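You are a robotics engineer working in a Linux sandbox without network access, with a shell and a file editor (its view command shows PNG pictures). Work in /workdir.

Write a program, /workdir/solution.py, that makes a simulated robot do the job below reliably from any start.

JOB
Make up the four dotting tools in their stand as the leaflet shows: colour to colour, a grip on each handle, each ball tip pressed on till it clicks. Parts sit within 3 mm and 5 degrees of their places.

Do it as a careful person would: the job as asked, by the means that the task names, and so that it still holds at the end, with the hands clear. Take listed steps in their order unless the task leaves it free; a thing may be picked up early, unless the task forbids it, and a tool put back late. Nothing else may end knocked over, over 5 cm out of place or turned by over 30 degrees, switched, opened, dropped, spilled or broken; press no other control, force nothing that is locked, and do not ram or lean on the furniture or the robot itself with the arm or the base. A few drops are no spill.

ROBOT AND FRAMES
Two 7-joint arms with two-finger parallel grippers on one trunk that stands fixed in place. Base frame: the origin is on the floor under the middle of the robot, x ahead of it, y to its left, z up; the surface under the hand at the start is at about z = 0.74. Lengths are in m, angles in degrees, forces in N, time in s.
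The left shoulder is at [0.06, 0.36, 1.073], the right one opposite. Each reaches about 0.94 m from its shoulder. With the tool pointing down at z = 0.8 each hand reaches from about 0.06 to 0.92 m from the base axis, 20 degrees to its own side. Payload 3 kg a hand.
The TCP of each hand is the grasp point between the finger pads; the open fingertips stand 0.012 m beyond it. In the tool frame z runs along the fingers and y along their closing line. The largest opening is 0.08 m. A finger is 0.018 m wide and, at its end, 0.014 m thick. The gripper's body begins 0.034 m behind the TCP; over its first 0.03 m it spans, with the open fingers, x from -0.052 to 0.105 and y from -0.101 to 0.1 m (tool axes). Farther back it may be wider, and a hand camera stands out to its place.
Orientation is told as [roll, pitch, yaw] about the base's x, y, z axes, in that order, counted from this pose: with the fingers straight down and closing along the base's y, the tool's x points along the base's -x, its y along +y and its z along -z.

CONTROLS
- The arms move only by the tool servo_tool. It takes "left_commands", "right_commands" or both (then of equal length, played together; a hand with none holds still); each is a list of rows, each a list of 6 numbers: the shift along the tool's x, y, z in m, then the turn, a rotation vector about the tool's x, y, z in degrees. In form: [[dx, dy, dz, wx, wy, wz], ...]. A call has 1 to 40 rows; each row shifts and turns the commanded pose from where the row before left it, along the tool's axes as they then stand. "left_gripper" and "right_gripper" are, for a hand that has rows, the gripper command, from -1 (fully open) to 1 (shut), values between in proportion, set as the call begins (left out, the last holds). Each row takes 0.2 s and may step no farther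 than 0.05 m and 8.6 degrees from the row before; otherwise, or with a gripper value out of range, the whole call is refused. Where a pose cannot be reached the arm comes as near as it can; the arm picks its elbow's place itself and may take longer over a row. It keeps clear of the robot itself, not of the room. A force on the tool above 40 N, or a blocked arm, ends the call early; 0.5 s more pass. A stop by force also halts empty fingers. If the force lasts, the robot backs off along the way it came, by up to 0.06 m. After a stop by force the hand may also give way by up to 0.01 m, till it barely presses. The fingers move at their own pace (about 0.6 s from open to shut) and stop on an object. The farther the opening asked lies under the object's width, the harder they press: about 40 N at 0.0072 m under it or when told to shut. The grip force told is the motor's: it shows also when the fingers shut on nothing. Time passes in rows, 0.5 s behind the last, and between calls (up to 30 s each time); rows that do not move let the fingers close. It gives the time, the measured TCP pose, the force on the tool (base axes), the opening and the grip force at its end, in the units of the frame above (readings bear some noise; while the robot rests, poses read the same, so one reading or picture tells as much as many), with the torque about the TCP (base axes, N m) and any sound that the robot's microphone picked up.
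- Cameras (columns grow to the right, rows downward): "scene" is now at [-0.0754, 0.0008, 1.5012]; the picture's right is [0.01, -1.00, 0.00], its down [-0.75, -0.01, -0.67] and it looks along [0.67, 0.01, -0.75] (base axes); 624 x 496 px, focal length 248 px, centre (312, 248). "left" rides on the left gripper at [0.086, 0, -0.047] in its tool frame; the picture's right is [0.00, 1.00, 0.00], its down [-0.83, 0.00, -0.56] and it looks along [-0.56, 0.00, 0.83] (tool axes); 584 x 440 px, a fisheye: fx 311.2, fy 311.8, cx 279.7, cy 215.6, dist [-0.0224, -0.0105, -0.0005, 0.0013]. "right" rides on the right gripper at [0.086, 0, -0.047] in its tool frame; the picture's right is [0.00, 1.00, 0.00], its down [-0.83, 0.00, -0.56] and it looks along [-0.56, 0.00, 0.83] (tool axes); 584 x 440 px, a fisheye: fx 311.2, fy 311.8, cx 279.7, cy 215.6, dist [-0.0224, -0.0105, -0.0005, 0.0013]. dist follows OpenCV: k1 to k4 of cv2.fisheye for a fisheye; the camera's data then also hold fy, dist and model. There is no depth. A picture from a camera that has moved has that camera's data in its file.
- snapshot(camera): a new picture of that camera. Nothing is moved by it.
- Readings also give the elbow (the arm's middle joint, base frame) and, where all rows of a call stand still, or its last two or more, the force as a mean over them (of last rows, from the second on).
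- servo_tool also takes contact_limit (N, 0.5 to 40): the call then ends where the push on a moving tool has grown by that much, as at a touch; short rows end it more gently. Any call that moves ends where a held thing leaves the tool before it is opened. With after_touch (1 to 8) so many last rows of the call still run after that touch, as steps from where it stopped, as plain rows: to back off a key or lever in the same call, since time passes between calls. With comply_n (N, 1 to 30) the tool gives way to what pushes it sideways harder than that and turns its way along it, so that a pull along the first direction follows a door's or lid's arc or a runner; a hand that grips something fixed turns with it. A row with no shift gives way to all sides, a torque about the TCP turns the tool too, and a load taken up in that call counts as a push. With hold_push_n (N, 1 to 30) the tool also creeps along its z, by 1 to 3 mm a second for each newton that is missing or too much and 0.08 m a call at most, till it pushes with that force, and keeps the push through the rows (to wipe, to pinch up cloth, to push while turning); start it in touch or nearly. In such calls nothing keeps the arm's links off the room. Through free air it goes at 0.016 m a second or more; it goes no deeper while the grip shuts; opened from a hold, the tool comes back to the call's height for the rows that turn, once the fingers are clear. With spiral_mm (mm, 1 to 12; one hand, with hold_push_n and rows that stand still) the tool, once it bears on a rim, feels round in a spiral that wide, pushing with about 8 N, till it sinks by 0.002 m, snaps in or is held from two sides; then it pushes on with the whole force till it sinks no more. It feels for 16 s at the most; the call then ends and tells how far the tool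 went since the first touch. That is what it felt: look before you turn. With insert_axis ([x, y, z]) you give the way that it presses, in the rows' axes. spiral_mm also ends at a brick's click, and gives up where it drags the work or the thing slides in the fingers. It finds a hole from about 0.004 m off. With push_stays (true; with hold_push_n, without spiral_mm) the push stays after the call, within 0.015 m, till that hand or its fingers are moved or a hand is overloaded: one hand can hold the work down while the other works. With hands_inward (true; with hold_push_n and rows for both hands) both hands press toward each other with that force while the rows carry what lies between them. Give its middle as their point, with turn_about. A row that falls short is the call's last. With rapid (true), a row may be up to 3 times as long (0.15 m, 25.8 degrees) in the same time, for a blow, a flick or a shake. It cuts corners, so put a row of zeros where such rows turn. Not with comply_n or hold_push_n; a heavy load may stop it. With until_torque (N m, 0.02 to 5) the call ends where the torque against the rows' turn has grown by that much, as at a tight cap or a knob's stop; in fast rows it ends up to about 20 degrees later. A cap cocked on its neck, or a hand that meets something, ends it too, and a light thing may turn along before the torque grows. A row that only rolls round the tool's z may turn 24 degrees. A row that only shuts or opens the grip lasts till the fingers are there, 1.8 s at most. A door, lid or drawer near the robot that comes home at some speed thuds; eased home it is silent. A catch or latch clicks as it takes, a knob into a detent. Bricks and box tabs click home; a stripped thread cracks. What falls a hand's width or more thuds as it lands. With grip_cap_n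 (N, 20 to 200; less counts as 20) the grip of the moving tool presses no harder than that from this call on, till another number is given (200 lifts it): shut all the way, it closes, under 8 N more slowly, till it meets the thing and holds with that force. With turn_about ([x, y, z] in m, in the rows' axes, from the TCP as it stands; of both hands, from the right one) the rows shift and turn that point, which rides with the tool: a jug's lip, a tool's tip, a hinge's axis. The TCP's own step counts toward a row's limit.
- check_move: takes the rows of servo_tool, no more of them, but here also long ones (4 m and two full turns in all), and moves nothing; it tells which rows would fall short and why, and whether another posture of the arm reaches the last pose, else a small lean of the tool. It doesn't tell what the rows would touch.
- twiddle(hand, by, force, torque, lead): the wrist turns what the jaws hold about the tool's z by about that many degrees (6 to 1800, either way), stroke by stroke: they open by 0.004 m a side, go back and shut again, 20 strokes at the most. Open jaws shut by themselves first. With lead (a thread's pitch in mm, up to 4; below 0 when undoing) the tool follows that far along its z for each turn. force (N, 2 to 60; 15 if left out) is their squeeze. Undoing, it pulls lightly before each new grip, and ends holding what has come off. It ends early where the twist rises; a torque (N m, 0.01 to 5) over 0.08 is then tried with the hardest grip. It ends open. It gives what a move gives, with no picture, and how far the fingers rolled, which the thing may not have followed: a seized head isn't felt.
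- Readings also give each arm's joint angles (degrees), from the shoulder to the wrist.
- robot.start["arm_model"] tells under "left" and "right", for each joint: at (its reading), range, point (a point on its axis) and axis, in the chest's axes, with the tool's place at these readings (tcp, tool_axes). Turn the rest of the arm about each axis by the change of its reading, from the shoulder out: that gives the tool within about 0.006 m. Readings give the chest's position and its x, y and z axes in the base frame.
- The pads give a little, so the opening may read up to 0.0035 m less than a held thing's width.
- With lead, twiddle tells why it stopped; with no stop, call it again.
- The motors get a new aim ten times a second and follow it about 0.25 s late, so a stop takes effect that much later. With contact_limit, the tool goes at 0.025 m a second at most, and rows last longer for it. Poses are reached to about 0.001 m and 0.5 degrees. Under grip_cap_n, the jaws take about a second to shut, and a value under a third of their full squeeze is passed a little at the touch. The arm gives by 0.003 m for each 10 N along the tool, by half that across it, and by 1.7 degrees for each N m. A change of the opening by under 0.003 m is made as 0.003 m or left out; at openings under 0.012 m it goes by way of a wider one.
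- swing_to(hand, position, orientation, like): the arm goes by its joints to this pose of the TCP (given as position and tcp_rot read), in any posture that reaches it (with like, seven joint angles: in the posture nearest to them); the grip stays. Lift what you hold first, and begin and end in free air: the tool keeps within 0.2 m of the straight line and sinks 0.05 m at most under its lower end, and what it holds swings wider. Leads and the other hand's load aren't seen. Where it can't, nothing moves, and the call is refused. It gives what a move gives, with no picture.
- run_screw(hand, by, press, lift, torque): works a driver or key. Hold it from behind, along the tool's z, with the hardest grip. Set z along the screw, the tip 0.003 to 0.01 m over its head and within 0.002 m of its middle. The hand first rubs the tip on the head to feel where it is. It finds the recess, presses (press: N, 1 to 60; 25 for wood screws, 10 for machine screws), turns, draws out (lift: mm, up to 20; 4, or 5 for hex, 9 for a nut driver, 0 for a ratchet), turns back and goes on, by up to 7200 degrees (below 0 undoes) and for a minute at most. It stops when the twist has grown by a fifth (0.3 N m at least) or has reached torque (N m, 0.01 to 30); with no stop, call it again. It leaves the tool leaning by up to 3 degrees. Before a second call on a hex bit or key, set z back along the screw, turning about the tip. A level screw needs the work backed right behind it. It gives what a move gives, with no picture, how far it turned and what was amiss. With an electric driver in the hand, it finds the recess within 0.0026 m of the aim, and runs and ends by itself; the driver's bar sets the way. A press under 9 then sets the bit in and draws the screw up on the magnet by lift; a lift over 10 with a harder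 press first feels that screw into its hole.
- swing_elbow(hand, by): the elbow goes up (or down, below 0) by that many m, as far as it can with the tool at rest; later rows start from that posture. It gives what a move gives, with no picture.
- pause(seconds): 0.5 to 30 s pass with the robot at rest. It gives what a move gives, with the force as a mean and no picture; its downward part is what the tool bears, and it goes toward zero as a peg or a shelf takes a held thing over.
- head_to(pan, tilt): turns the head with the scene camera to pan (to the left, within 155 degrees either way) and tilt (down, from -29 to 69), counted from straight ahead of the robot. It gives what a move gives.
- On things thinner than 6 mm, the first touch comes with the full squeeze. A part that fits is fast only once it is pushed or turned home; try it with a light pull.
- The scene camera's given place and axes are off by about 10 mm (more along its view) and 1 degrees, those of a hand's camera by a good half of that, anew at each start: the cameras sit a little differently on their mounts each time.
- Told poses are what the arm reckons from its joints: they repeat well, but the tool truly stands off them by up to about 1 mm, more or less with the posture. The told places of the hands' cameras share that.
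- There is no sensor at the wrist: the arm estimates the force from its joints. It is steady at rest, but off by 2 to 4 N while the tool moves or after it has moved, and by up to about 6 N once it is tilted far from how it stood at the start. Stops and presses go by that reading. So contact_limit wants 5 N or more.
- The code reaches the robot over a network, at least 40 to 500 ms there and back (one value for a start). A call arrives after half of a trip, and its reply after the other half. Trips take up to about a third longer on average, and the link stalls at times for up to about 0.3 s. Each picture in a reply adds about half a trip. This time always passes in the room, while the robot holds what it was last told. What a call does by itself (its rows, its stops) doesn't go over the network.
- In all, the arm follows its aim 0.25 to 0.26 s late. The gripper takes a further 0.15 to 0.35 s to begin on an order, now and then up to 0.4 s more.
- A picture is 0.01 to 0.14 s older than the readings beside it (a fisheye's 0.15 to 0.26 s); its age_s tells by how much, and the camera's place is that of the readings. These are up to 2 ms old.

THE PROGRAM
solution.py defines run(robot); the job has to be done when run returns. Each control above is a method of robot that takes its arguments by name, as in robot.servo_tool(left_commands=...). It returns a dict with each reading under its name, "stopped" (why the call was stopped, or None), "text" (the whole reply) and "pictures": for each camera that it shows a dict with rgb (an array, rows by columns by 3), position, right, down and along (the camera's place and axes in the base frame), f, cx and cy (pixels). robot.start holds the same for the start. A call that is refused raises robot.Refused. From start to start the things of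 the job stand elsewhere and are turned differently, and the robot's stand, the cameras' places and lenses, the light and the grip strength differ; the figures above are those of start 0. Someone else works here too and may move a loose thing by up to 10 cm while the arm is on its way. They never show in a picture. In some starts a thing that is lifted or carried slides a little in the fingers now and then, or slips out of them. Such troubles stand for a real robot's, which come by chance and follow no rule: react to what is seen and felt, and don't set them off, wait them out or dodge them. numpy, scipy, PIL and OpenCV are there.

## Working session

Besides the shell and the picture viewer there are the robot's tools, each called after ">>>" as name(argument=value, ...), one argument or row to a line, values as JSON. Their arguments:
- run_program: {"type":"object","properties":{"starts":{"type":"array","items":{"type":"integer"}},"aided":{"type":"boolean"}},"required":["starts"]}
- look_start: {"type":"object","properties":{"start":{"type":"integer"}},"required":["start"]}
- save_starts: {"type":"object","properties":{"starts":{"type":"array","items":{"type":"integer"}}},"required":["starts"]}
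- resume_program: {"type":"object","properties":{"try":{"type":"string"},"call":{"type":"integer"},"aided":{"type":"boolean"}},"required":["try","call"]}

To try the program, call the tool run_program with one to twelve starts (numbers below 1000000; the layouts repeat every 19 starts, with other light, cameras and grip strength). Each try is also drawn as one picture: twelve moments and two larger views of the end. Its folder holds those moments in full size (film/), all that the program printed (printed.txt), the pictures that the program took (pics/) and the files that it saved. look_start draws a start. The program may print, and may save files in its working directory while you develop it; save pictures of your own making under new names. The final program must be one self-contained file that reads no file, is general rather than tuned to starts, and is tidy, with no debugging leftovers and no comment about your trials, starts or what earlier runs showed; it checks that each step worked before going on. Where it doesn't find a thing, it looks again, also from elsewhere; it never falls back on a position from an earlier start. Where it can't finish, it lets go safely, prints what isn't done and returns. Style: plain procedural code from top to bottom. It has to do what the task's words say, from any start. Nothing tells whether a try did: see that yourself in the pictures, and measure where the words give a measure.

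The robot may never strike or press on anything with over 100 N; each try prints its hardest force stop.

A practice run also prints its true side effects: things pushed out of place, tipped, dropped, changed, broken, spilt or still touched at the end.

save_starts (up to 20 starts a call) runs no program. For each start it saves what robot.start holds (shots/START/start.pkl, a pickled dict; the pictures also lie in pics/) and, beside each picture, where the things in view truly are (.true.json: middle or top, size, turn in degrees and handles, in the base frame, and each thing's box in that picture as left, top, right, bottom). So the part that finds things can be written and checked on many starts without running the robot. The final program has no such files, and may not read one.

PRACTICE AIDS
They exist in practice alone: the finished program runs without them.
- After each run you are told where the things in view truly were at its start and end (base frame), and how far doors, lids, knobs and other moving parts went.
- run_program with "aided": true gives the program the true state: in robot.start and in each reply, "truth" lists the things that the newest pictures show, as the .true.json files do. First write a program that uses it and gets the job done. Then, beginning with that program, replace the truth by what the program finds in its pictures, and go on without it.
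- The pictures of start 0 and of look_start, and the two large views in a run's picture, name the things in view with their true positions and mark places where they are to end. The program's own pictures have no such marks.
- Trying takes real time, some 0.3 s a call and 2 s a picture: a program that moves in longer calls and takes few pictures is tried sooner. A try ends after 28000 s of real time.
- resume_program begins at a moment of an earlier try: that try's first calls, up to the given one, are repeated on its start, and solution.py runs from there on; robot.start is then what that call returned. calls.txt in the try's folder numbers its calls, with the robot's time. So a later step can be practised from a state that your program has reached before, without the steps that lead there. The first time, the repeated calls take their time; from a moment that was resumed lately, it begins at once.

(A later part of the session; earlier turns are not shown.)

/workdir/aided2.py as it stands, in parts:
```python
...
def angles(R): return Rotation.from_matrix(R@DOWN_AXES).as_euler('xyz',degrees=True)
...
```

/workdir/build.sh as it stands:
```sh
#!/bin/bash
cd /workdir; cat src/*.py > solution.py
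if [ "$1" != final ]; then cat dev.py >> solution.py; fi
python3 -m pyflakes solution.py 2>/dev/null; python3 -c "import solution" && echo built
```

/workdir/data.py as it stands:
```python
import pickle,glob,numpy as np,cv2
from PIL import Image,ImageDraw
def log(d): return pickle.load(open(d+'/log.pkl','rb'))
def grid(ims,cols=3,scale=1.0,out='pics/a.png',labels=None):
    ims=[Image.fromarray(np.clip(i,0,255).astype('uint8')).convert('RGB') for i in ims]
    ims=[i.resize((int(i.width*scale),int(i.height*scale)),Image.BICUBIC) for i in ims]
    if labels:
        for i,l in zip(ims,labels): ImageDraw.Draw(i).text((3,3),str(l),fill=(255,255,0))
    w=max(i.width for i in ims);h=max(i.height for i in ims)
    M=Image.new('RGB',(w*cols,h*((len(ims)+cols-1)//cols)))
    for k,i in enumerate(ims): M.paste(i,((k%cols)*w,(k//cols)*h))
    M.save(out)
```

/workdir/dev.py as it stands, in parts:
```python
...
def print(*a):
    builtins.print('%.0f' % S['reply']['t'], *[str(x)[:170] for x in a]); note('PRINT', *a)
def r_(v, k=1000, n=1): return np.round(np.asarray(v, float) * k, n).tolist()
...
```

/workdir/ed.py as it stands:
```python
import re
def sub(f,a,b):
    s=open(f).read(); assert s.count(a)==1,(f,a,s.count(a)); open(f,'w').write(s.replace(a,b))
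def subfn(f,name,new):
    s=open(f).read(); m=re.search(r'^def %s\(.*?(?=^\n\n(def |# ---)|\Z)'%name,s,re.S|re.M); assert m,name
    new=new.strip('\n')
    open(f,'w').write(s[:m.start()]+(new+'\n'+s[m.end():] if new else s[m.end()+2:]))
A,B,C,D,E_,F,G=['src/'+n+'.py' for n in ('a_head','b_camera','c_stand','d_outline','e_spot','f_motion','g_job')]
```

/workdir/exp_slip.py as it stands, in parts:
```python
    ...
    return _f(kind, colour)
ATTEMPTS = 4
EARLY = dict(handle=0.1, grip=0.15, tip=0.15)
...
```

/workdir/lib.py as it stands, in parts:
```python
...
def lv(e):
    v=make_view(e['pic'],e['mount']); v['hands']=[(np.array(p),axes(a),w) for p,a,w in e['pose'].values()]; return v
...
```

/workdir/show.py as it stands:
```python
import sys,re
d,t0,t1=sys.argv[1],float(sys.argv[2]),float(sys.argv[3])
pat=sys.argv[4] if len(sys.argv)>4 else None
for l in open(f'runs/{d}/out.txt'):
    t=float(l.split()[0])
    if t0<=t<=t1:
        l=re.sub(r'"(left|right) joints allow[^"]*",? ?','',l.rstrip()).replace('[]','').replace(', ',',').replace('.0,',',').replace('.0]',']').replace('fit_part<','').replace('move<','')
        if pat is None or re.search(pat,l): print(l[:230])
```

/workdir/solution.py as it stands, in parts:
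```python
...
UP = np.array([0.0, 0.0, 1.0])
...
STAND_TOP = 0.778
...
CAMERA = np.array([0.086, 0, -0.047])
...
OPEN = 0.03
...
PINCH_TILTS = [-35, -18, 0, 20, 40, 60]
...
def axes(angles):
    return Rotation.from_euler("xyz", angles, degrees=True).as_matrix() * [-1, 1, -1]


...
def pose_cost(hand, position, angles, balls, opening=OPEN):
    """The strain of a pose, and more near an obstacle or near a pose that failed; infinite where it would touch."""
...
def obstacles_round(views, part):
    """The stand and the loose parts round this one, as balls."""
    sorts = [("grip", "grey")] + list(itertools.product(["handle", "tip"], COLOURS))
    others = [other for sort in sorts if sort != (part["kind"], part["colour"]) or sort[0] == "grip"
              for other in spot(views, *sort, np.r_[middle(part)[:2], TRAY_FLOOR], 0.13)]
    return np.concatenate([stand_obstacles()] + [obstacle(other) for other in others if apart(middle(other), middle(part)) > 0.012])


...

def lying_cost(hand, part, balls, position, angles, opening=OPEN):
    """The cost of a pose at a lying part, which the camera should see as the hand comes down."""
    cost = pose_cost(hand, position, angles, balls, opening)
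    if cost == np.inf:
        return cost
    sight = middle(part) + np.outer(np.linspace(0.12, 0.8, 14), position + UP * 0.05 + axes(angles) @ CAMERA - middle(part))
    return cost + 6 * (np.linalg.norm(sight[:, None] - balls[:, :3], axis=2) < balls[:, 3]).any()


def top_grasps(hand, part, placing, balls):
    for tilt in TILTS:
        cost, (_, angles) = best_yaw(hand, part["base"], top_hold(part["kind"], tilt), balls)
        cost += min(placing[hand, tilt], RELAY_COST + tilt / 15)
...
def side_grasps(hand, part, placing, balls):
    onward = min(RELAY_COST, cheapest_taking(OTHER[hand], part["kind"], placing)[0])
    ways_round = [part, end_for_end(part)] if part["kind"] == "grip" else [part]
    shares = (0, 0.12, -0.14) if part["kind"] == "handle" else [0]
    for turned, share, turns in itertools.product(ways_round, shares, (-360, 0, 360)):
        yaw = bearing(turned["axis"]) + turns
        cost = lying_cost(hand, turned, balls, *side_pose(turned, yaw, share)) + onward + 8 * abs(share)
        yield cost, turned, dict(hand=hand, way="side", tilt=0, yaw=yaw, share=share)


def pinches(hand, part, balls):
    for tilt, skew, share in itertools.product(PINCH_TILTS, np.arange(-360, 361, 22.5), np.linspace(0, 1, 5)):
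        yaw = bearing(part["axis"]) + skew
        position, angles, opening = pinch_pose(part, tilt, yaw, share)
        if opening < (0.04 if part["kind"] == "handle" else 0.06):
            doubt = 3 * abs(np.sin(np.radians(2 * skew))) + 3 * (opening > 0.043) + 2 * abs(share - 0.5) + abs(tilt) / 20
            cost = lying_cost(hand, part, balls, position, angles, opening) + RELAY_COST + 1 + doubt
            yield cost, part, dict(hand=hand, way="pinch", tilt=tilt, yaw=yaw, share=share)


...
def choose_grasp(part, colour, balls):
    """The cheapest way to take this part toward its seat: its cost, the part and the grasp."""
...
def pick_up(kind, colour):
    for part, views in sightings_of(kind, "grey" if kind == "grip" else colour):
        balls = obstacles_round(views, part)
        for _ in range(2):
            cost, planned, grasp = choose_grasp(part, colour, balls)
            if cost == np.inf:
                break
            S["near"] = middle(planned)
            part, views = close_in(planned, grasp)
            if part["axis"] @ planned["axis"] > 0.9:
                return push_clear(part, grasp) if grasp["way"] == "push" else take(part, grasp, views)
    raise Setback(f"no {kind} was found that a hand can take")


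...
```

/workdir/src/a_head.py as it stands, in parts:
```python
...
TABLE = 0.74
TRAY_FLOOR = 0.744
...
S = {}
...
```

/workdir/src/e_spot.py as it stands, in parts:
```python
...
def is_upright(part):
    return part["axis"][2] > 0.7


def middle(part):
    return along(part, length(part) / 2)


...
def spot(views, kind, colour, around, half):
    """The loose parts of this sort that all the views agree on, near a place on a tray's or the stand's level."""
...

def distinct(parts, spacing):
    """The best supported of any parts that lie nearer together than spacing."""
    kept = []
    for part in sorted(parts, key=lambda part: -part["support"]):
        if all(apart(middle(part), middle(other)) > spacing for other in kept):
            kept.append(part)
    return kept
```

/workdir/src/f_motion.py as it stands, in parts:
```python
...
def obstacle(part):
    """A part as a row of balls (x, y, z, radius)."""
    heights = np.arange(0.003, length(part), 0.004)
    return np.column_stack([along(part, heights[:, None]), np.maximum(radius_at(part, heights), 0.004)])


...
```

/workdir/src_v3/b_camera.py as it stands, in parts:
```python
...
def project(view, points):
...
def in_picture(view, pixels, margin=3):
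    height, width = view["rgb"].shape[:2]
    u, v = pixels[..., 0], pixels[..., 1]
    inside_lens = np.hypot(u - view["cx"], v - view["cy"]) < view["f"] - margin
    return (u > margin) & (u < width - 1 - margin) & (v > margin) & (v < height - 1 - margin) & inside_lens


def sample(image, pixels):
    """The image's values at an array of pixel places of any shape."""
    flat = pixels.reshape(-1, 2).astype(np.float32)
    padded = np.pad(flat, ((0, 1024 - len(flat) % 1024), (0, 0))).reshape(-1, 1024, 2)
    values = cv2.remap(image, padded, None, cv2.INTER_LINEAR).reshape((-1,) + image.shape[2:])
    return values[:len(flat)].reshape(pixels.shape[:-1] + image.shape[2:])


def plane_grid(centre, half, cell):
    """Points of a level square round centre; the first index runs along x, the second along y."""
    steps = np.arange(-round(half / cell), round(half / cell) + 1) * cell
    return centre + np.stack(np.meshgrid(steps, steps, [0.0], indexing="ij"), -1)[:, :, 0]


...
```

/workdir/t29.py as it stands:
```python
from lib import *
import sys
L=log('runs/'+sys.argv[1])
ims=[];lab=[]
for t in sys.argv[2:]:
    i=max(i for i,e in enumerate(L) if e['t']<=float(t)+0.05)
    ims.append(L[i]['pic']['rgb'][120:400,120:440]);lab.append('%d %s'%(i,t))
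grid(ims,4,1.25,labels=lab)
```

>>> run_program(
  starts=[7],
  aided=true,
)

```text
start 7: the program ran to its end; ended at 1201 s after 748 calls; force stops 0; side effects: none; picture: runs/019_start7/film.png
truly, at the start (base frame, m): tool stand middle [0.744, -0.034, 0.759], turned 128.0 degrees; red tool handle middle [0.604, 0.296, 0.758], turned 96.0 degrees; grey finger grip middle [0.644, -0.277, 0.76], turned -95.0 degrees; yellow tool handle middle [0.619, 0.147, 0.758], turned 96.0 degrees; grey finger grip middle [0.64, -0.327, 0.76], turned -95.0 degrees; green tool handle middle [0.614, 0.197, 0.758], turned 96.0 degrees; grey finger grip middle [0.636, -0.377, 0.76], turned -95.0 degrees; blue tool handle middle [0.609, 0.247, 0.758], turned 96.0 degrees; grey finger grip middle [0.632, -0.427, 0.76], turned -95.0 degrees; red ball tip middle [0.706, -0.383, 0.763], turned 85.0 degrees; yellow ball tip middle [0.71, -0.333, 0.764], turned 85.0 degrees; green ball tip middle [0.714, -0.283, 0.766], turned 85.0 degrees; blue ball tip middle [0.702, -0.433, 0.768], turned 85.0 degrees; tip tray middle [0.673, -0.355, 0.745], turned -95.0 degrees; handle tray middle [0.616, 0.222, 0.749], turned -84.0 degrees; leaflet middle [0.999, -0.037, 0.873], turned -100.0 degrees
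truly, at the end (base frame, m): tool stand middle [0.744, -0.034, 0.759], turned 128.0 degrees; red tool handle middle [0.795, -0.109, 0.8], turned 13.0 degrees; grey finger grip middle [0.794, -0.109, 0.827], turned -113.0 degrees; yellow tool handle middle [0.758, -0.061, 0.8], turned 5.0 degrees; grey finger grip middle [0.758, -0.061, 0.827], turned -125.0 degrees; green tool handle middle [0.721, -0.014, 0.8], turned -103.0 degrees; grey finger grip middle [0.721, -0.014, 0.827], turned 112.0 degrees; blue tool handle middle [0.649, 0.198, 0.752], turned -11.0 degrees; grey finger grip middle [0.632, -0.428, 0.76], turned -94.0 degrees; red ball tip middle [0.795, -0.109, 0.86], turned -76.0 degrees; yellow ball tip middle [0.758, -0.061, 0.861], turned 52.0 degrees; green ball tip middle [0.721, -0.014, 0.863], turned 176.0 degrees; blue ball tip middle [0.701, -0.433, 0.768], turned 86.0 degrees; yellow fabric paint middle [0.61, 0.45, 0.779], turned -60.0 degrees; pink fabric paint middle [0.61, 0.515, 0.779], turned -75.0 degrees; fabric paint caddy middle [0.525, 0.52, 0.753], turned -90.0 degrees
224 green handle: DROP
274 green handle: the fingers missed the handle
323 green handle: the fingers missed the handle
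471 blue handle: DROP
505 blue handle: the hand met something beside the handle
540 blue handle: the hand met something beside the handle
578 blue handle: the hand met something beside the handle
694 green grip: DROP
799 red tip: DROP
844 red tip: the fingers missed the tip
888 red tip: the fingers missed the tip
1105 green tip: DROP
1201 Not done: blue handle, blue grip, blue tip
```

```bash
cd /workdir; python3 show.py 019_start7 224 1110 'CHOOSE|PRINT|close_on|shift<take|push_clear' | cut -c1-200 | grep -v "top" | head -60; python3 t29.py 019_start7 272 321 503 538 576 842 886 925
```

```text
 224.2 PRINT green handle: DROP
 248.0 CHOOSE_GRASP (3.6,'left side 0.0 87.73 0.0','handle green base[722.1,97.5,747.9] axis[2.3,57.2,-1.2] m=0.73 s=1.1')
 271.9   servo l [724.6,130.5,765.1] [-0.2,0,88.6] j[19,52,0,87,-0,41,108] F[-2.7,-0.5,6.6] w0.0 set_jaws<close_on<take 
 274.0   servo l [724.5,130.5,765.3] [-0.2,0,88.6] j[19,52,0,87,-0,41,108] F[-1.2,-0.7,0.2] w30.0 set_jaws<close_on<take 
 274.0 PRINT green handle: the fingers missed the handle
 302.8 CHOOSE_GRASP (6.5,'left side 0.0 88.68 0.12','handle green base[725,99,745.5] axis[1.3,57.3,0.4] m=0.70 s=0.3')
 321.0   servo l [726.7,142.2,765.1] [-0.4,0.2,88.4] j[26,52,-10,88,12,41,100] F[-1.6,-1.5,9] w0.0 set_jaws<close_on<take 
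 323.1   servo l [726.6,142.4,765.2] [-0.4,0.2,88.4] j[26,52,-10,88,12,41,100] F[-1.6,-0.7,1.4] w30.0 set_jaws<close_on<take 
 323.1 PRINT green handle: the fingers missed the handle
 352.0 CHOOSE_GRASP (6.2,'left side 0.0 87.94 -0.14','handle green base[732.7,98.6,747.1] axis[2.1,57.3,-1.1] m=0.67 s=0.3')
 369.2   servo l [733.6,117,753.7] [0,0,88.4] j[34,57,-18,81,22,45,97] F[-1.3,-0.2,1.6] w30.0 shift<take<take 
 371.5   servo l [733.6,116.8,753.4] [0,0,88.4] j[34,57,-18,81,22,45,97] F[-1.2,-0.2,1.4] w12.0 set_jaws<close_on<take 
 372.8   servo l [733.2,117.2,803.1] [0,-0.1,88.4] j[35,52,-19,84,20,48,98] F[-1.2,-0.8,0.2] w12.0 shift<take<take 
 391.2   servo r [619.6,-48.7,968.3] [44.8,-0.2,0] j[13,19,9,115,60,45,-23] F[0.6,-1.9,1.6] w8.4 set_jaws<close_on<hand_over 
 424.4 CHOOSE_GRASP (0.2,'left side 0.0 5.55 0.0','handle blue base[559.1,245.9,755.9] axis[57,5.5,0.6] m=0.70 s=0.7')
 436.1   servo l [590.1,249,762.2] [0,0.2,5.5] j[10,32,2,127,-3,22,19] F[-1.4,-0.1,2.6] w30.0 shift<take<take 
 438.0   servo l [590,249.1,762.1] [0,0.2,5.5] j[10,32,2,127,-3,22,19] F[-1.4,0.1,2.4] w11.8 set_jaws<close_on<take 
 439.3   servo l [590,249.4,811.9] [0,0.3,5.5] j[9,25,2,128,-2,27,19] F[-1.4,0.7,0.6] w11.8 shift<take<take 
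 455.9   servo r [619.4,-37.4,961.9] [45.1,0.1,-0.2] j[31,20,-9,114,67,49,-25] F[0,-1.7,2.2] w8.4 set_jaws<close_on<hand_over 
 470.8 PRINT blue handle: DROP
 493.7 CHOOSE_GRASP (1.9,'left side 0.0 78.29 0.0','handle blue base[638.4,151.9,749] axis[11.6,56.1,-1.2] m=0.76 s=0.4')
 504.9 PRINT blue handle: the hand met something beside the handle
 528.9 CHOOSE_GRASP (4.6,'left side 0.0 77.86 0.12','handle blue base[638,149.6,750.1] axis[12,56,-0.2] m=0.65 s=0.7')
 540.3 PRINT blue handle: the hand met something beside the handle
 566.5 CHOOSE_GRASP (5,'left side 0.0 77.89 -0.14','handle blue base[638.2,149.6,749.8] axis[12,56,-0.1] m=0.67 s=0.6')
 577.6 PRINT blue handle: the hand met something beside the handle
 604.5   servo r [643.5,-277,765.1] [-0.2,0,35.9] j[18,37,-9,116,12,27,-36] F[1.2,0.5,2.1] w30.0 shift<take<take 
 606.6   servo r [643.5,-277,765.3] [-0.2,0,36.4] j[18,37,-9,116,12,27,-36] F[0.7,0.6,1.9] w16.8 set_jaws<close_on<take 
 607.9   servo r [643,-277.5,814.4] [-0.1,0.1,36.4] j[19,30,-11,118,10,32,-35] F[0,0.2,0] w16.8 shift<take<take 
 643.9   servo r [639.5,-327.6,766.1] [-0.1,0,36] j[14,36,-10,118,12,26,-41] F[-0.1,1,1.7] w29.8 shift<take<take 
 646.0   servo r [639.5,-327.7,766.2] [-0.1,0,36] j[14,36,-10,118,12,26,-41] F[-0.2,0.9,1.6] w16.8 set_jaws<close_on<take 
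 647.2   servo r [639.2,-327.5,816.5] [-0.1,0,36] j[15,29,-11,120,10,31,-40] F[0.3,0.6,-0.4] w16.8 shift<take<take 
 683.6   servo r [635.1,-376.7,765.8] [0,0,-48] j[18,37,-18,119,24,28,30] F[-0.5,0.6,0.7] w29.8 shift<take<take 
 685.7   servo r [635,-376.8,765.9] [0,0,-48] j[18,37,-18,119,24,28,30] F[-0.8,0.7,0.9] w16.8 set_jaws<close_on<take 
 687.0   servo r [635.1,-377.5,815.7] [0,0,-48.1] j[21,30,-22,121,20,32,32] F[-0.1,0.2,-0.2] w16.8 shift<take<take 
 693.8 PRINT green grip: DROP
 707.2 CHOOSE_GRASP (0.3,'right side 0.0 -33.89 0.0','grip grey base[578.4,-199,751.5] axis[47.3,-31.8,-6.4] m=0.53 s=0.5')
 719.9   servo r [580.1,-199.6,753.7] [0,0.1,-34.6] j[35,35,-15,125,23,23,35] F[-0.1,0.5,1.5] w30.0 shift<take<take 
 721.9   servo r [580,-199.6,753.7] [0,0.1,-34.6] j[35,35,-15,125,23,23,35] F[-0.3,0.5,1.5] w16.3 set_jaws<close_on<take 
 723.2   servo r [579.4,-199.9,803.7] [-0.1,0.1,-34.6] j[38,28,-19,127,20,28,38] F[-0.6,0.4,0.6] w16.3 shift<take<take 
 741.1   servo l [621.2,63.2,1001] [0.1,-80.2,-90] j[14,22,-2,116,93,76,-138] F[1.6,1,4.5] w16.8 set_jaws<close_on<hand_over 
 787.4   servo r [705.5,-384.4,758.5] [-0.2,-0.1,-48] j[16,46,-19,102,24,36,31] F[0.4,-0.7,2.4] w30.5 shift<take<take 
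 789.5   servo r [705.5,-384,759.4] [0,0.1,-48] j[16,46,-19,102,24,36,31] F[0.4,0.5,1.5] w13.2 set_jaws<close_on<take 
 790.9   servo r [705.2,-383.8,809.4] [0,0.1,-48] j[18,40,-21,104,21,40,32] F[0,0.6,0.9] w13.2 shift<take<take 
 798.9 PRINT red tip: DROP
 821.9 CHOOSE_GRASP (12.3,'right pinch 0.0 53.26 1.0','tip red base[738.5,-152.3,746.5] axis[55.5,-14.1,1.1] m=0.66 s=0.6')
 839.9   servo r [743.3,-163.4,753.4] [0.1,0,53.3] j[6,55,13,83,-16,43,-29] F[-0.5,0.2,2.3] w26.9 shift<take<take 
 842.0   servo r [743.3,-163.6,753.5] [0.1,0,53.3] j[5,55,13,83,-16,43,-29] F[-0.5,0.4,2.1] w16.3 set_jaws<close_on<take 
 843.7   servo r [743.3,-163.6,753.5] [0.1,0,53.3] j[5,55,13,83,-16,43,-29] F[-0.3,0.3,2.1] w27.4 set_jaws<close_on<take 
 843.7 PRINT red tip: the fingers missed the tip
 867.8 CHOOSE_GRASP (13.6,'right pinch 0.0 18.21 1.0','tip red base[742.2,-148.2,747.7] axis[51.1,-25.8,0.7] m=0.64 s=0.2')
 884.3   servo r [739.7,-155.2,753.6] [0,0,18.3] j[5,55,14,84,-17,43,8] F[-0.1,0.2,1.5] w30.5 shift<take<take 
 886.4   servo r [739.7,-155.4,753.7] [0,0,18.3] j[5,55,14,84,-17,43,8] F[-0.2,0.1,1.4] w0.0 set_jaws<close_on<take 
 888.1   servo r [739.7,-155.4,753.8] [0,0,18.3] j[5,55,14,84,-17,43,8] F[-0.1,0.1,1.5] w30.0 set_jaws<close_on<take 
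 888.1 PRINT red tip: the fingers missed the tip
 912.4 CHOOSE_GRASP (14.4,'right pinch -18.0 83.33 1.0','tip red base[768.9,-145.6,746.8] axis[-6.6,-56.7,4.5] m=0.67 s=0.5')
 927.8   servo r [766.5,-163.4,756] [0.1,-18,83.3] j[-15,64,35,82,-22,38,-65] F[0.5,0,2] w23.0 shift<take<take 
 930.0   servo r [766.3,-163.3,755.7] [0.1,-18,83.3] j[-15,64,35,82,-22,38,-65] F[0.6,-0.2,2] w13.0 set_jaws<close_on<take 
 931.2   servo r [765.9,-163,805.7] [0.1,-18,83.3] j[-16,58,37,85,-20,41,-64] F[0.2,-1.2,0.6] w13.0 shift<take<take 
 962.4 CHOOSE_GRASP (0.6,'left side 0.0 -14.31 0.0','tip red base[637.8,-123,747.1] axis[55.5,-14.2,-0.1] m=0.66 s=0.7')
```

View /workdir/pics/a.png

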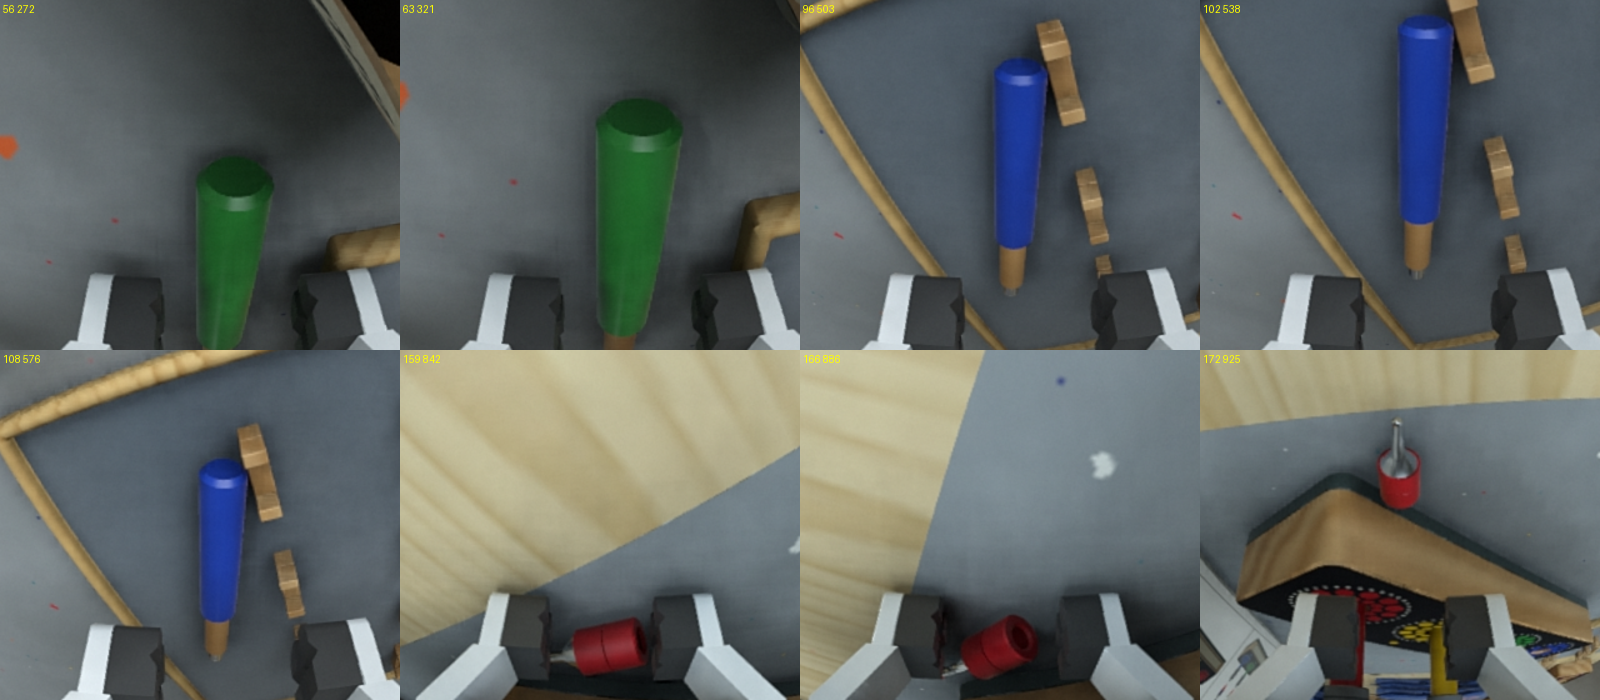

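```bash
cd /workdir; for d in runs/017* runs/018* runs/019*; do echo $d $(stat -c %y $d/solution.py | cut -c12-19) $(stat -c %y $d/out.txt | cut -c12-19) $(ls $d/pics | wc -l) $(ls -tr --time-style=full-iso -l $d/pics | sed -n '2p;$p' | awk '{print substr($7,1,8)}'); done; df -h /workdir | tail -1; du -sh runs; uptime; free -m; ps aux --sort=-%cpu | head -5 | cut -c1-150
```

```text
runs/017_start1 05:18:34 05:44:01 542 00:00:00 00:00:00
runs/018_start12 05:47:10 06:31:02 728 00:00:00 00:00:00
runs/018_start2 05:46:20 06:21:58 454 00:00:00 00:00:00
runs/018_start3 05:46:16 07:55:35 1814 00:00:00 00:00:00
runs/018_start4 05:46:18 06:56:40 950 00:00:00 00:00:00
runs/018_start5 05:46:20 07:10:06 1420 00:00:00 00:00:00
runs/018_start6 05:47:08 06:37:51 942 00:00:00 00:00:00
runs/019_start7 08:09:17 08:46:36 452 00:00:00 00:00:00
/dev/vda        252G   15G   67G  18% /
13G	runs
 08:48:32 up  8:43,  0 users,  load average: 0.07, 0.04, 0.03
               total        used        free      shared  buff/cache   available
Mem:            3984         387        3342          13         501        3596
Swap:              0           0           0
USER       PID %CPU %MEM    VSZ   RSS TTY      STAT START   TIME COMMAND
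root         1  0.4  0.3  66552 14256 ?        S<Ll 00:05   2:10 /process_api --firecracker-init --addr 0.0.0.0:2024 --max-ws-buffer-size 32768 --bloc
root      1296  0.3  0.0      0     0 ?        I    00:34   1:57 [kdamond.0]
root      6171  0.0  0.0      0     0 ?        I    08:10   0:00 [kworker/1:1-events]
```

```bash
cd /workdir; python3 - <<'E'
from ed import *
s=open(E_).read()
s=s.replace('''def distinct(parts, spacing):''','''def woodwork(views, part):
    """The points round a part at which all the views show bare wood, as a tray's rim and cradles are."""
    grid = plane_grid(np.r_[middle(part)[:2], TABLE + 0.009], 0.08, 0.002).reshape(-1, 3)
    red, _, blue = np.array([sample(view["rgb"], project(view, grid)) for view in views]).T
    warmth = (red - blue) / (red + 12)
    own = np.linalg.norm(grid[:, None, :2] - obstacle(part)[:, :2], axis=2).min(1) < 0.009
    return grid[((warmth > 0.2) & (warmth < 0.65)).all(1) & ~own]


def distinct(parts, spacing):''')
open(E_,'w').write(s)
E
sed -n 40,80p lib.py; cat > t31.py <<'E'
from lib import *
import sys
ims=[]
for arg in sys.argv[1:]:
    d,t,k,c=arg.split(':');L=log('runs/'+d)
    i=max(i for i,e in enumerate(L) if e['t']<=float(t) and 'lookouts' in e['tag'])
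    V=[lv(L[i-1]),lv(L[i])];S['stand']=L[i]['stand']
    near=np.array(L[i]['pose'][L[i]['hand']][0]);near[2]=TRAY_FLOOR
    P=[p for p in spot(V,k,c,near,0.24) if not is_upright(p)]
    if not P: print('none',arg);continue
    p=P[0];W=woodwork(V,p)
    g=plane_grid(np.r_[middle(p)[:2],TABLE+0.009],0.08,0.0004)
    im=(sample(V[0]['rgb'],project(V[0],g))+sample(V[1]['rgb'],project(V[1],g)))/2
    im=np.ascontiguousarray((255*(im/255)**0.7).clip(0,255).astype('uint8'))
    for w in W:
        u=(w-g[0,0])/0.0004; cv2.circle(im,(int(u[1]),int(u[0])),1,(255,0,255),-1)
    ims.append(im)
grid(ims,4,1)
E
python3 t31.py 019_start7:248:handle:green 019_start7:494:handle:blue 019_start7:425:handle:blue 018_start5:165:handle:green 018_start6:1690:tip:green 018_start6:1721:tip:green 018_start3:2659:tip:red 019_start7:822:tip:red
```

```text
    L=[t for t in e['truth'] if t['name']==name]
    return min(L,key=lambda t:np.linalg.norm(np.array(t['centre'])-p)) if L else None
np.set_printoptions(precision=2,suppress=True,linewidth=200)
def lv(e):
    v=make_view(e['pic'],e['mount']); v['hands']=[(np.array(p),axes(a),w) for p,a,w in e['pose'].values()]; return v
def held(e):
    p,a,_=e['pose'][e['hold']['hand']]; h=e['hold']; return dict(h,base=np.array(p)+axes(a)@h['base'],axis=axes(a)@h['axis'])
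```

View /workdir/pics/a.png

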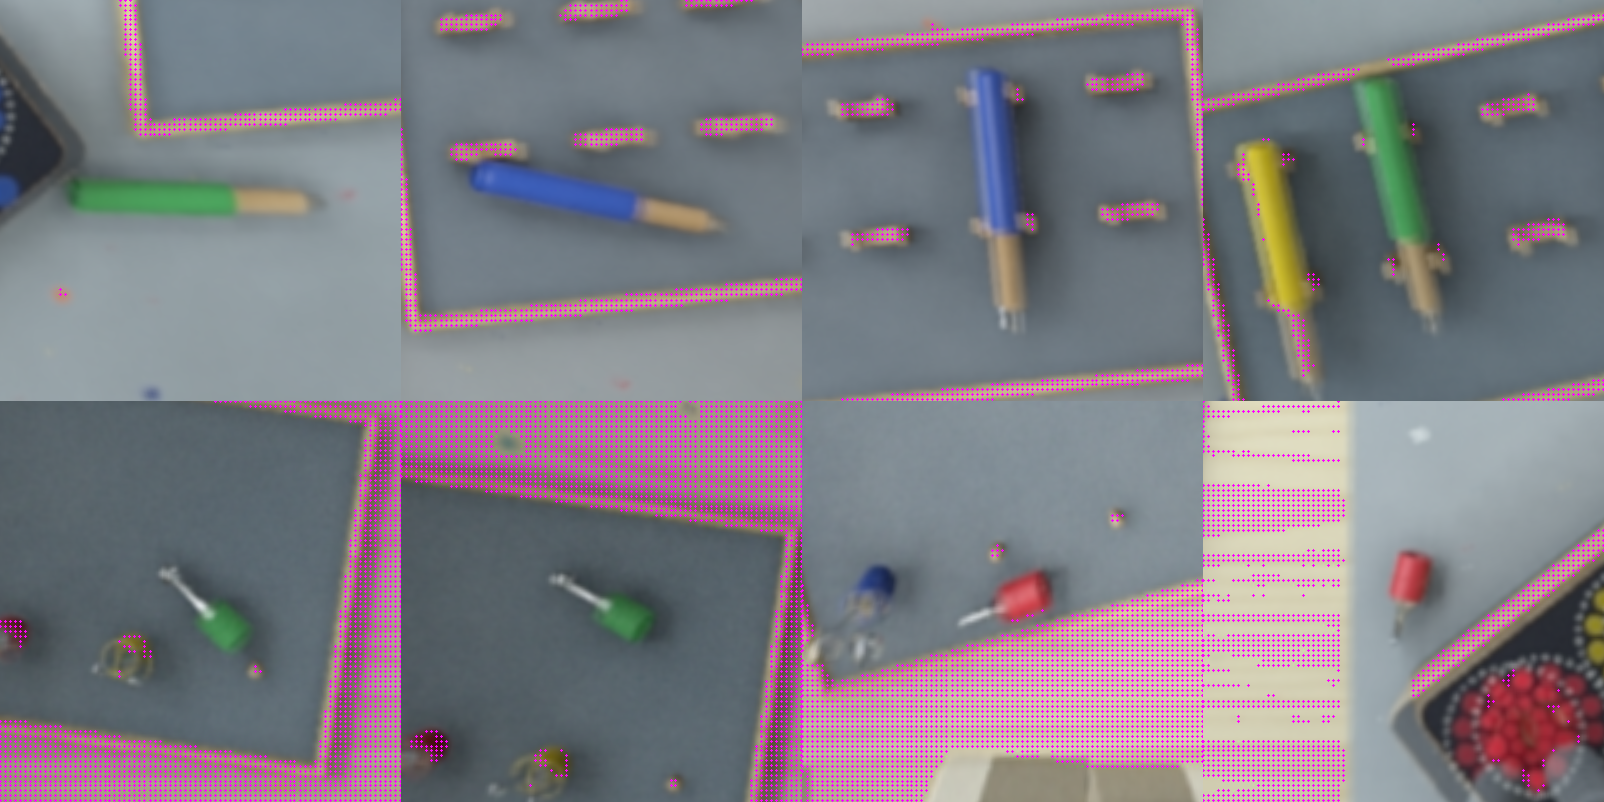

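```bash
cd /workdir; python3 - <<'E'
from ed import *
subfn(G,'lying_cost','''
def lying_cost(hand, part, balls, position, angles, opening=OPEN):
    """The cost of a pose at a lying part: the camera should see it on the way down, and the fingers meet no wood."""
    cost = pose_cost(hand, position, angles, balls, opening)
    if cost == np.inf:
        return cost
    eye = position + UP * 0.05 + axes(angles) @ CAMERA
    sight = middle(part) + np.outer(np.linspace(0.12, 0.8, 14), eye - middle(part))
    blind = (np.linalg.norm(sight[:, None] - balls[:, :3], axis=2) < balls[:, 3]).any()
    x, y, _ = np.abs((S["wood"] - position) @ axes([0, 0, angles[2]])).T
    return cost + 6 * blind + min(12, 1.5 * np.sum((x < 0.011) & (y < opening / 2 + 0.016)))
''')
sub(G,"shares = (0, 0.12, -0.14) if","shares = np.arange(-0.2, 0.17, 0.04) if")
sub(G,'''    for tilt, skew, share in itertools.product(PINCH_TILTS, np.arange(-360, 361, 22.5), np.linspace(0, 1, 5)):
''','''    shares = np.linspace(0, 1, 13 if part["kind"] == "handle" else 5)
    for tilt, skew, share in itertools.product(PINCH_TILTS, np.arange(-360, 361, 22.5), shares):
''')
sub(G,'''        balls = obstacles_round(views, part)
''','''        balls = obstacles_round(views, part)
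        S["wood"] = woodwork(views, part) if S["failed"] and middle(part)[2] < STAND_TOP else np.zeros((0, 3))
''')
E
cat >> exp_slip.py <<'E'
def lookouts(*a, _f=lookouts):
    for r in _f(*a):
        if S['reply']['t'] > 1350: raise SystemError('cap')
        yield r
def run(robot, _f=run):
    try: _f(robot)
    except SystemError: print('CAPPED', S['job'])
E
sed -i 's/^ATTEMPTS = 4/ATTEMPTS = 5/; s/^LATE = .*/LATE = dict(handle=0.25, grip=0.4, tip=0.6)/; s/^EARLY = .*/EARLY = dict(handle=0.2, grip=0.15, tip=0.15)/' exp_slip.py
./build.sh; cat exp_slip.py >> solution.py; cat > t32.py <<'E'
from lib import *
import sys
for arg in sys.argv[1:]:
    d,t,k,c=arg.split(':');L=log('runs/'+d)
    i=max(i for i,e in enumerate(L) if e['t']<=float(t) and 'lookouts' in e['tag'])
    V=[lv(L[i-1]),lv(L[i])];S.update(stand=L[i]['stand'],fitted=L[i]['fitted'],failed=[])
    near=np.array(L[i]['pose'][L[i]['hand']][0]);near[2]=TRAY_FLOOR;cc='grey' if k=='grip' else c
    t0=time.time()
    P=[p for p in spot(V,k,cc,near,0.24) if not is_upright(p)]+spot(V,k,cc,np.r_[S['stand'][:2],STAND_TOP],0.14)
    if not P: print('none',arg);continue
    p=P[0];S['wood']=woodwork(V,p) if middle(p)[2]<STAND_TOP else np.zeros((0,3));B=obstacles_round(V,p);t1=time.time()
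    r=choose_grasp(p,c,B);print(arg,middle(p)*1000,'%.2f'%p['match'],round(r[0],1),{k:v if isinstance(v,str) else round(float(v),2) for k,v in r[2].items()},'%.1fs %.1fs'%(t1-t0,time.time()-t1))
E
python3 t32.py 019_start7:248:handle:green 019_start7:494:handle:blue 019_start7:425:handle:blue 018_start5:165:handle:green 018_start6:1690:tip:green 018_start6:1721:tip:green 018_start3:2703:tip:red 019_start7:822:tip:red 018_start5:706:handle:red 018_start3:230:handle:blue 018_start4:1080:tip:green 018_start3:1880:tip:green
```

```text
built
019_start7:248:handle:green [724.09 147.91 746.86] 0.73 9.5 {'hand': 'left', 'way': 'pinch', 'tilt': 0.0, 'yaw': -92.25, 'share': 0.58} 7.6s 1.1s
019_start7:494:handle:blue [648.67 201.33 747.86] 0.76 4.1 {'hand': 'left', 'way': 'side', 'tilt': 0.0, 'yaw': 78.3, 'share': -0.08} 1.6s 0.2s
019_start7:425:handle:blue [609.32 250.82 756.41] 0.70 0.2 {'hand': 'left', 'way': 'side', 'tilt': 0.0, 'yaw': 5.56, 'share': 0.0} 2.3s 0.2s
018_start5:165:handle:green [720.25 253.38 756.72] 0.70 4.6 {'hand': 'left', 'way': 'side', 'tilt': 0.0, 'yaw': 12.75, 'share': 0.08} 3.6s 0.2s
018_start6:1690:tip:green [ 570.85 -324.59  752.78] 0.60 10.7 {'hand': 'right', 'way': 'pinch', 'tilt': 0.0, 'yaw': 46.55, 'share': 0.0} 3.4s 0.9s
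018_start6:1721:tip:green [ 525.3  -332.13  751.91] 0.66 10.5 {'hand': 'right', 'way': 'pinch', 'tilt': 20.0, 'yaw': -119.47, 'share': 0.5} 3.8s 0.9s
018_start3:2703:tip:red [ 855.19 -293.69  751.57] 0.65 inf {'hand': 'left', 'way': 'side', 'tilt': 0.0, 'yaw': -238.86, 'share': 0.0} 5.6s 0.7s
019_start7:822:tip:red [ 756.36 -156.8   746.85] 0.66 17.5 {'hand': 'right', 'way': 'pinch', 'tilt': -18.0, 'yaw': 75.76, 'share': 0.75} 4.2s 0.9s
018_start5:706:handle:red [630.53 127.55 745.07] 0.58 12.2 {'hand': 'right', 'way': 'pinch', 'tilt': 20.0, 'yaw': 161.15, 'share': 0.0} 2.9s 1.3s
none 018_start3:230:handle:blue
none 018_start4:1080:tip:green
none 018_start3:1880:tip:green
```

```bash
cd /workdir; python3 show.py 018_start3 214 302 'SPOT|CHOOSE' | cut -c1-150 | head -14; python3 t32.py 018_start4:1090:tip:green 018_start4:1100:tip:green 018_start4:1075:tip:green 018_start4:1110:tip:green 018_start3:1872:tip:green 018_start3:1890:tip:green 018_start3:1900:tip:green; cat > t33.py <<'E'
from lib import *
import sys
d,t0,t1=sys.argv[1],float(sys.argv[2]),float(sys.argv[3]);c=np.array(eval(sys.argv[4]))
L=log('runs/'+d);ims=[];lab=[]
for i,e in enumerate(L):
    if t0<=e['t']<=t1 and 'lookouts' in e['tag']:
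        v=lv(e);g=plane_grid(c,0.06,0.0006);px=project(v,g)
        if not in_picture(v,project(v,c)): continue
        ims.append((255*(sample(v['rgb'],px)/255)**0.7).clip(0,255).astype('uint8'));lab.append('%d %.0f'%(i,e['t']))
grid(ims[:16],8,1,labels=lab)
E
python3 t33.py 018_start4 1064 1160 '(0.727,-0.065,0.786)'; cp pics/a.png pics/b.png; python3 t33.py 018_start3 1862 1966 '(0.848,-0.02,0.786)'; python3 -c "
from PIL import Image
a,b=Image.open('pics/b.png'),Image.open('pics/a.png');c=Image.new('RGB',(max(a.width,b.width),a.height+b.height));c.paste(a,(0,0));c.paste(b,(0,a.height));c.save('pics/a.png')"
```

```text
 231.8 SPOT handle blue [([868,221,749],(0.72),False_)]
 231.8 SPOT grip grey 
 231.8 SPOT handle red 
 231.8 SPOT handle yellow 
 231.8 SPOT handle green 
 231.8 SPOT tip red 
 231.8 SPOT tip yellow 
 231.8 SPOT tip green 
 231.8 SPOT tip blue [([912,96,756],(0.38),False_)]
 231.8 CHOOSE_GRASP (inf,{'hand': 'left','yaw': -480,'share': None},'handle blue base[893.3,264.5,747.8] axis[-29,-49.4,1.1] m=0.72 s=0.4')
 241.0 SPOT handle blue [([870,221,746],(0.75),False_)]
 241.0 SPOT grip grey 
 241.0 SPOT handle red 
 241.0 SPOT handle yellow 
018_start4:1090:tip:green [ 935.41 -146.54  750.95] 0.42 inf {'hand': 'left', 'way': 'side', 'tilt': 0.0, 'yaw': -276.93, 'share': 0.0} 20.1s 0.7s
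018_start4:1100:tip:green [726.98 -64.59 785.43] 0.79 inf {'hand': 'left', 'way': 'side', 'tilt': 0.0, 'yaw': -208.02, 'share': 0.0} 6.4s 0.9s
none 018_start4:1075:tip:green
018_start4:1110:tip:green [ 744.49 -107.54  782.24] 0.64 18.5 {'hand': 'right', 'way': 'pinch', 'tilt': 60.0, 'yaw': 180.06, 'share': 0.0} 6.3s 0.9s
none 018_start3:1872:tip:green
none 018_start3:1890:tip:green
018_start3:1900:tip:green [846.36 -18.95 785.62] 0.68 14.3 {'hand': 'right', 'way': 'pinch', 'tilt': -35.0, 'yaw': 10.67, 'share': 1.0} 3.7s 0.9s
```

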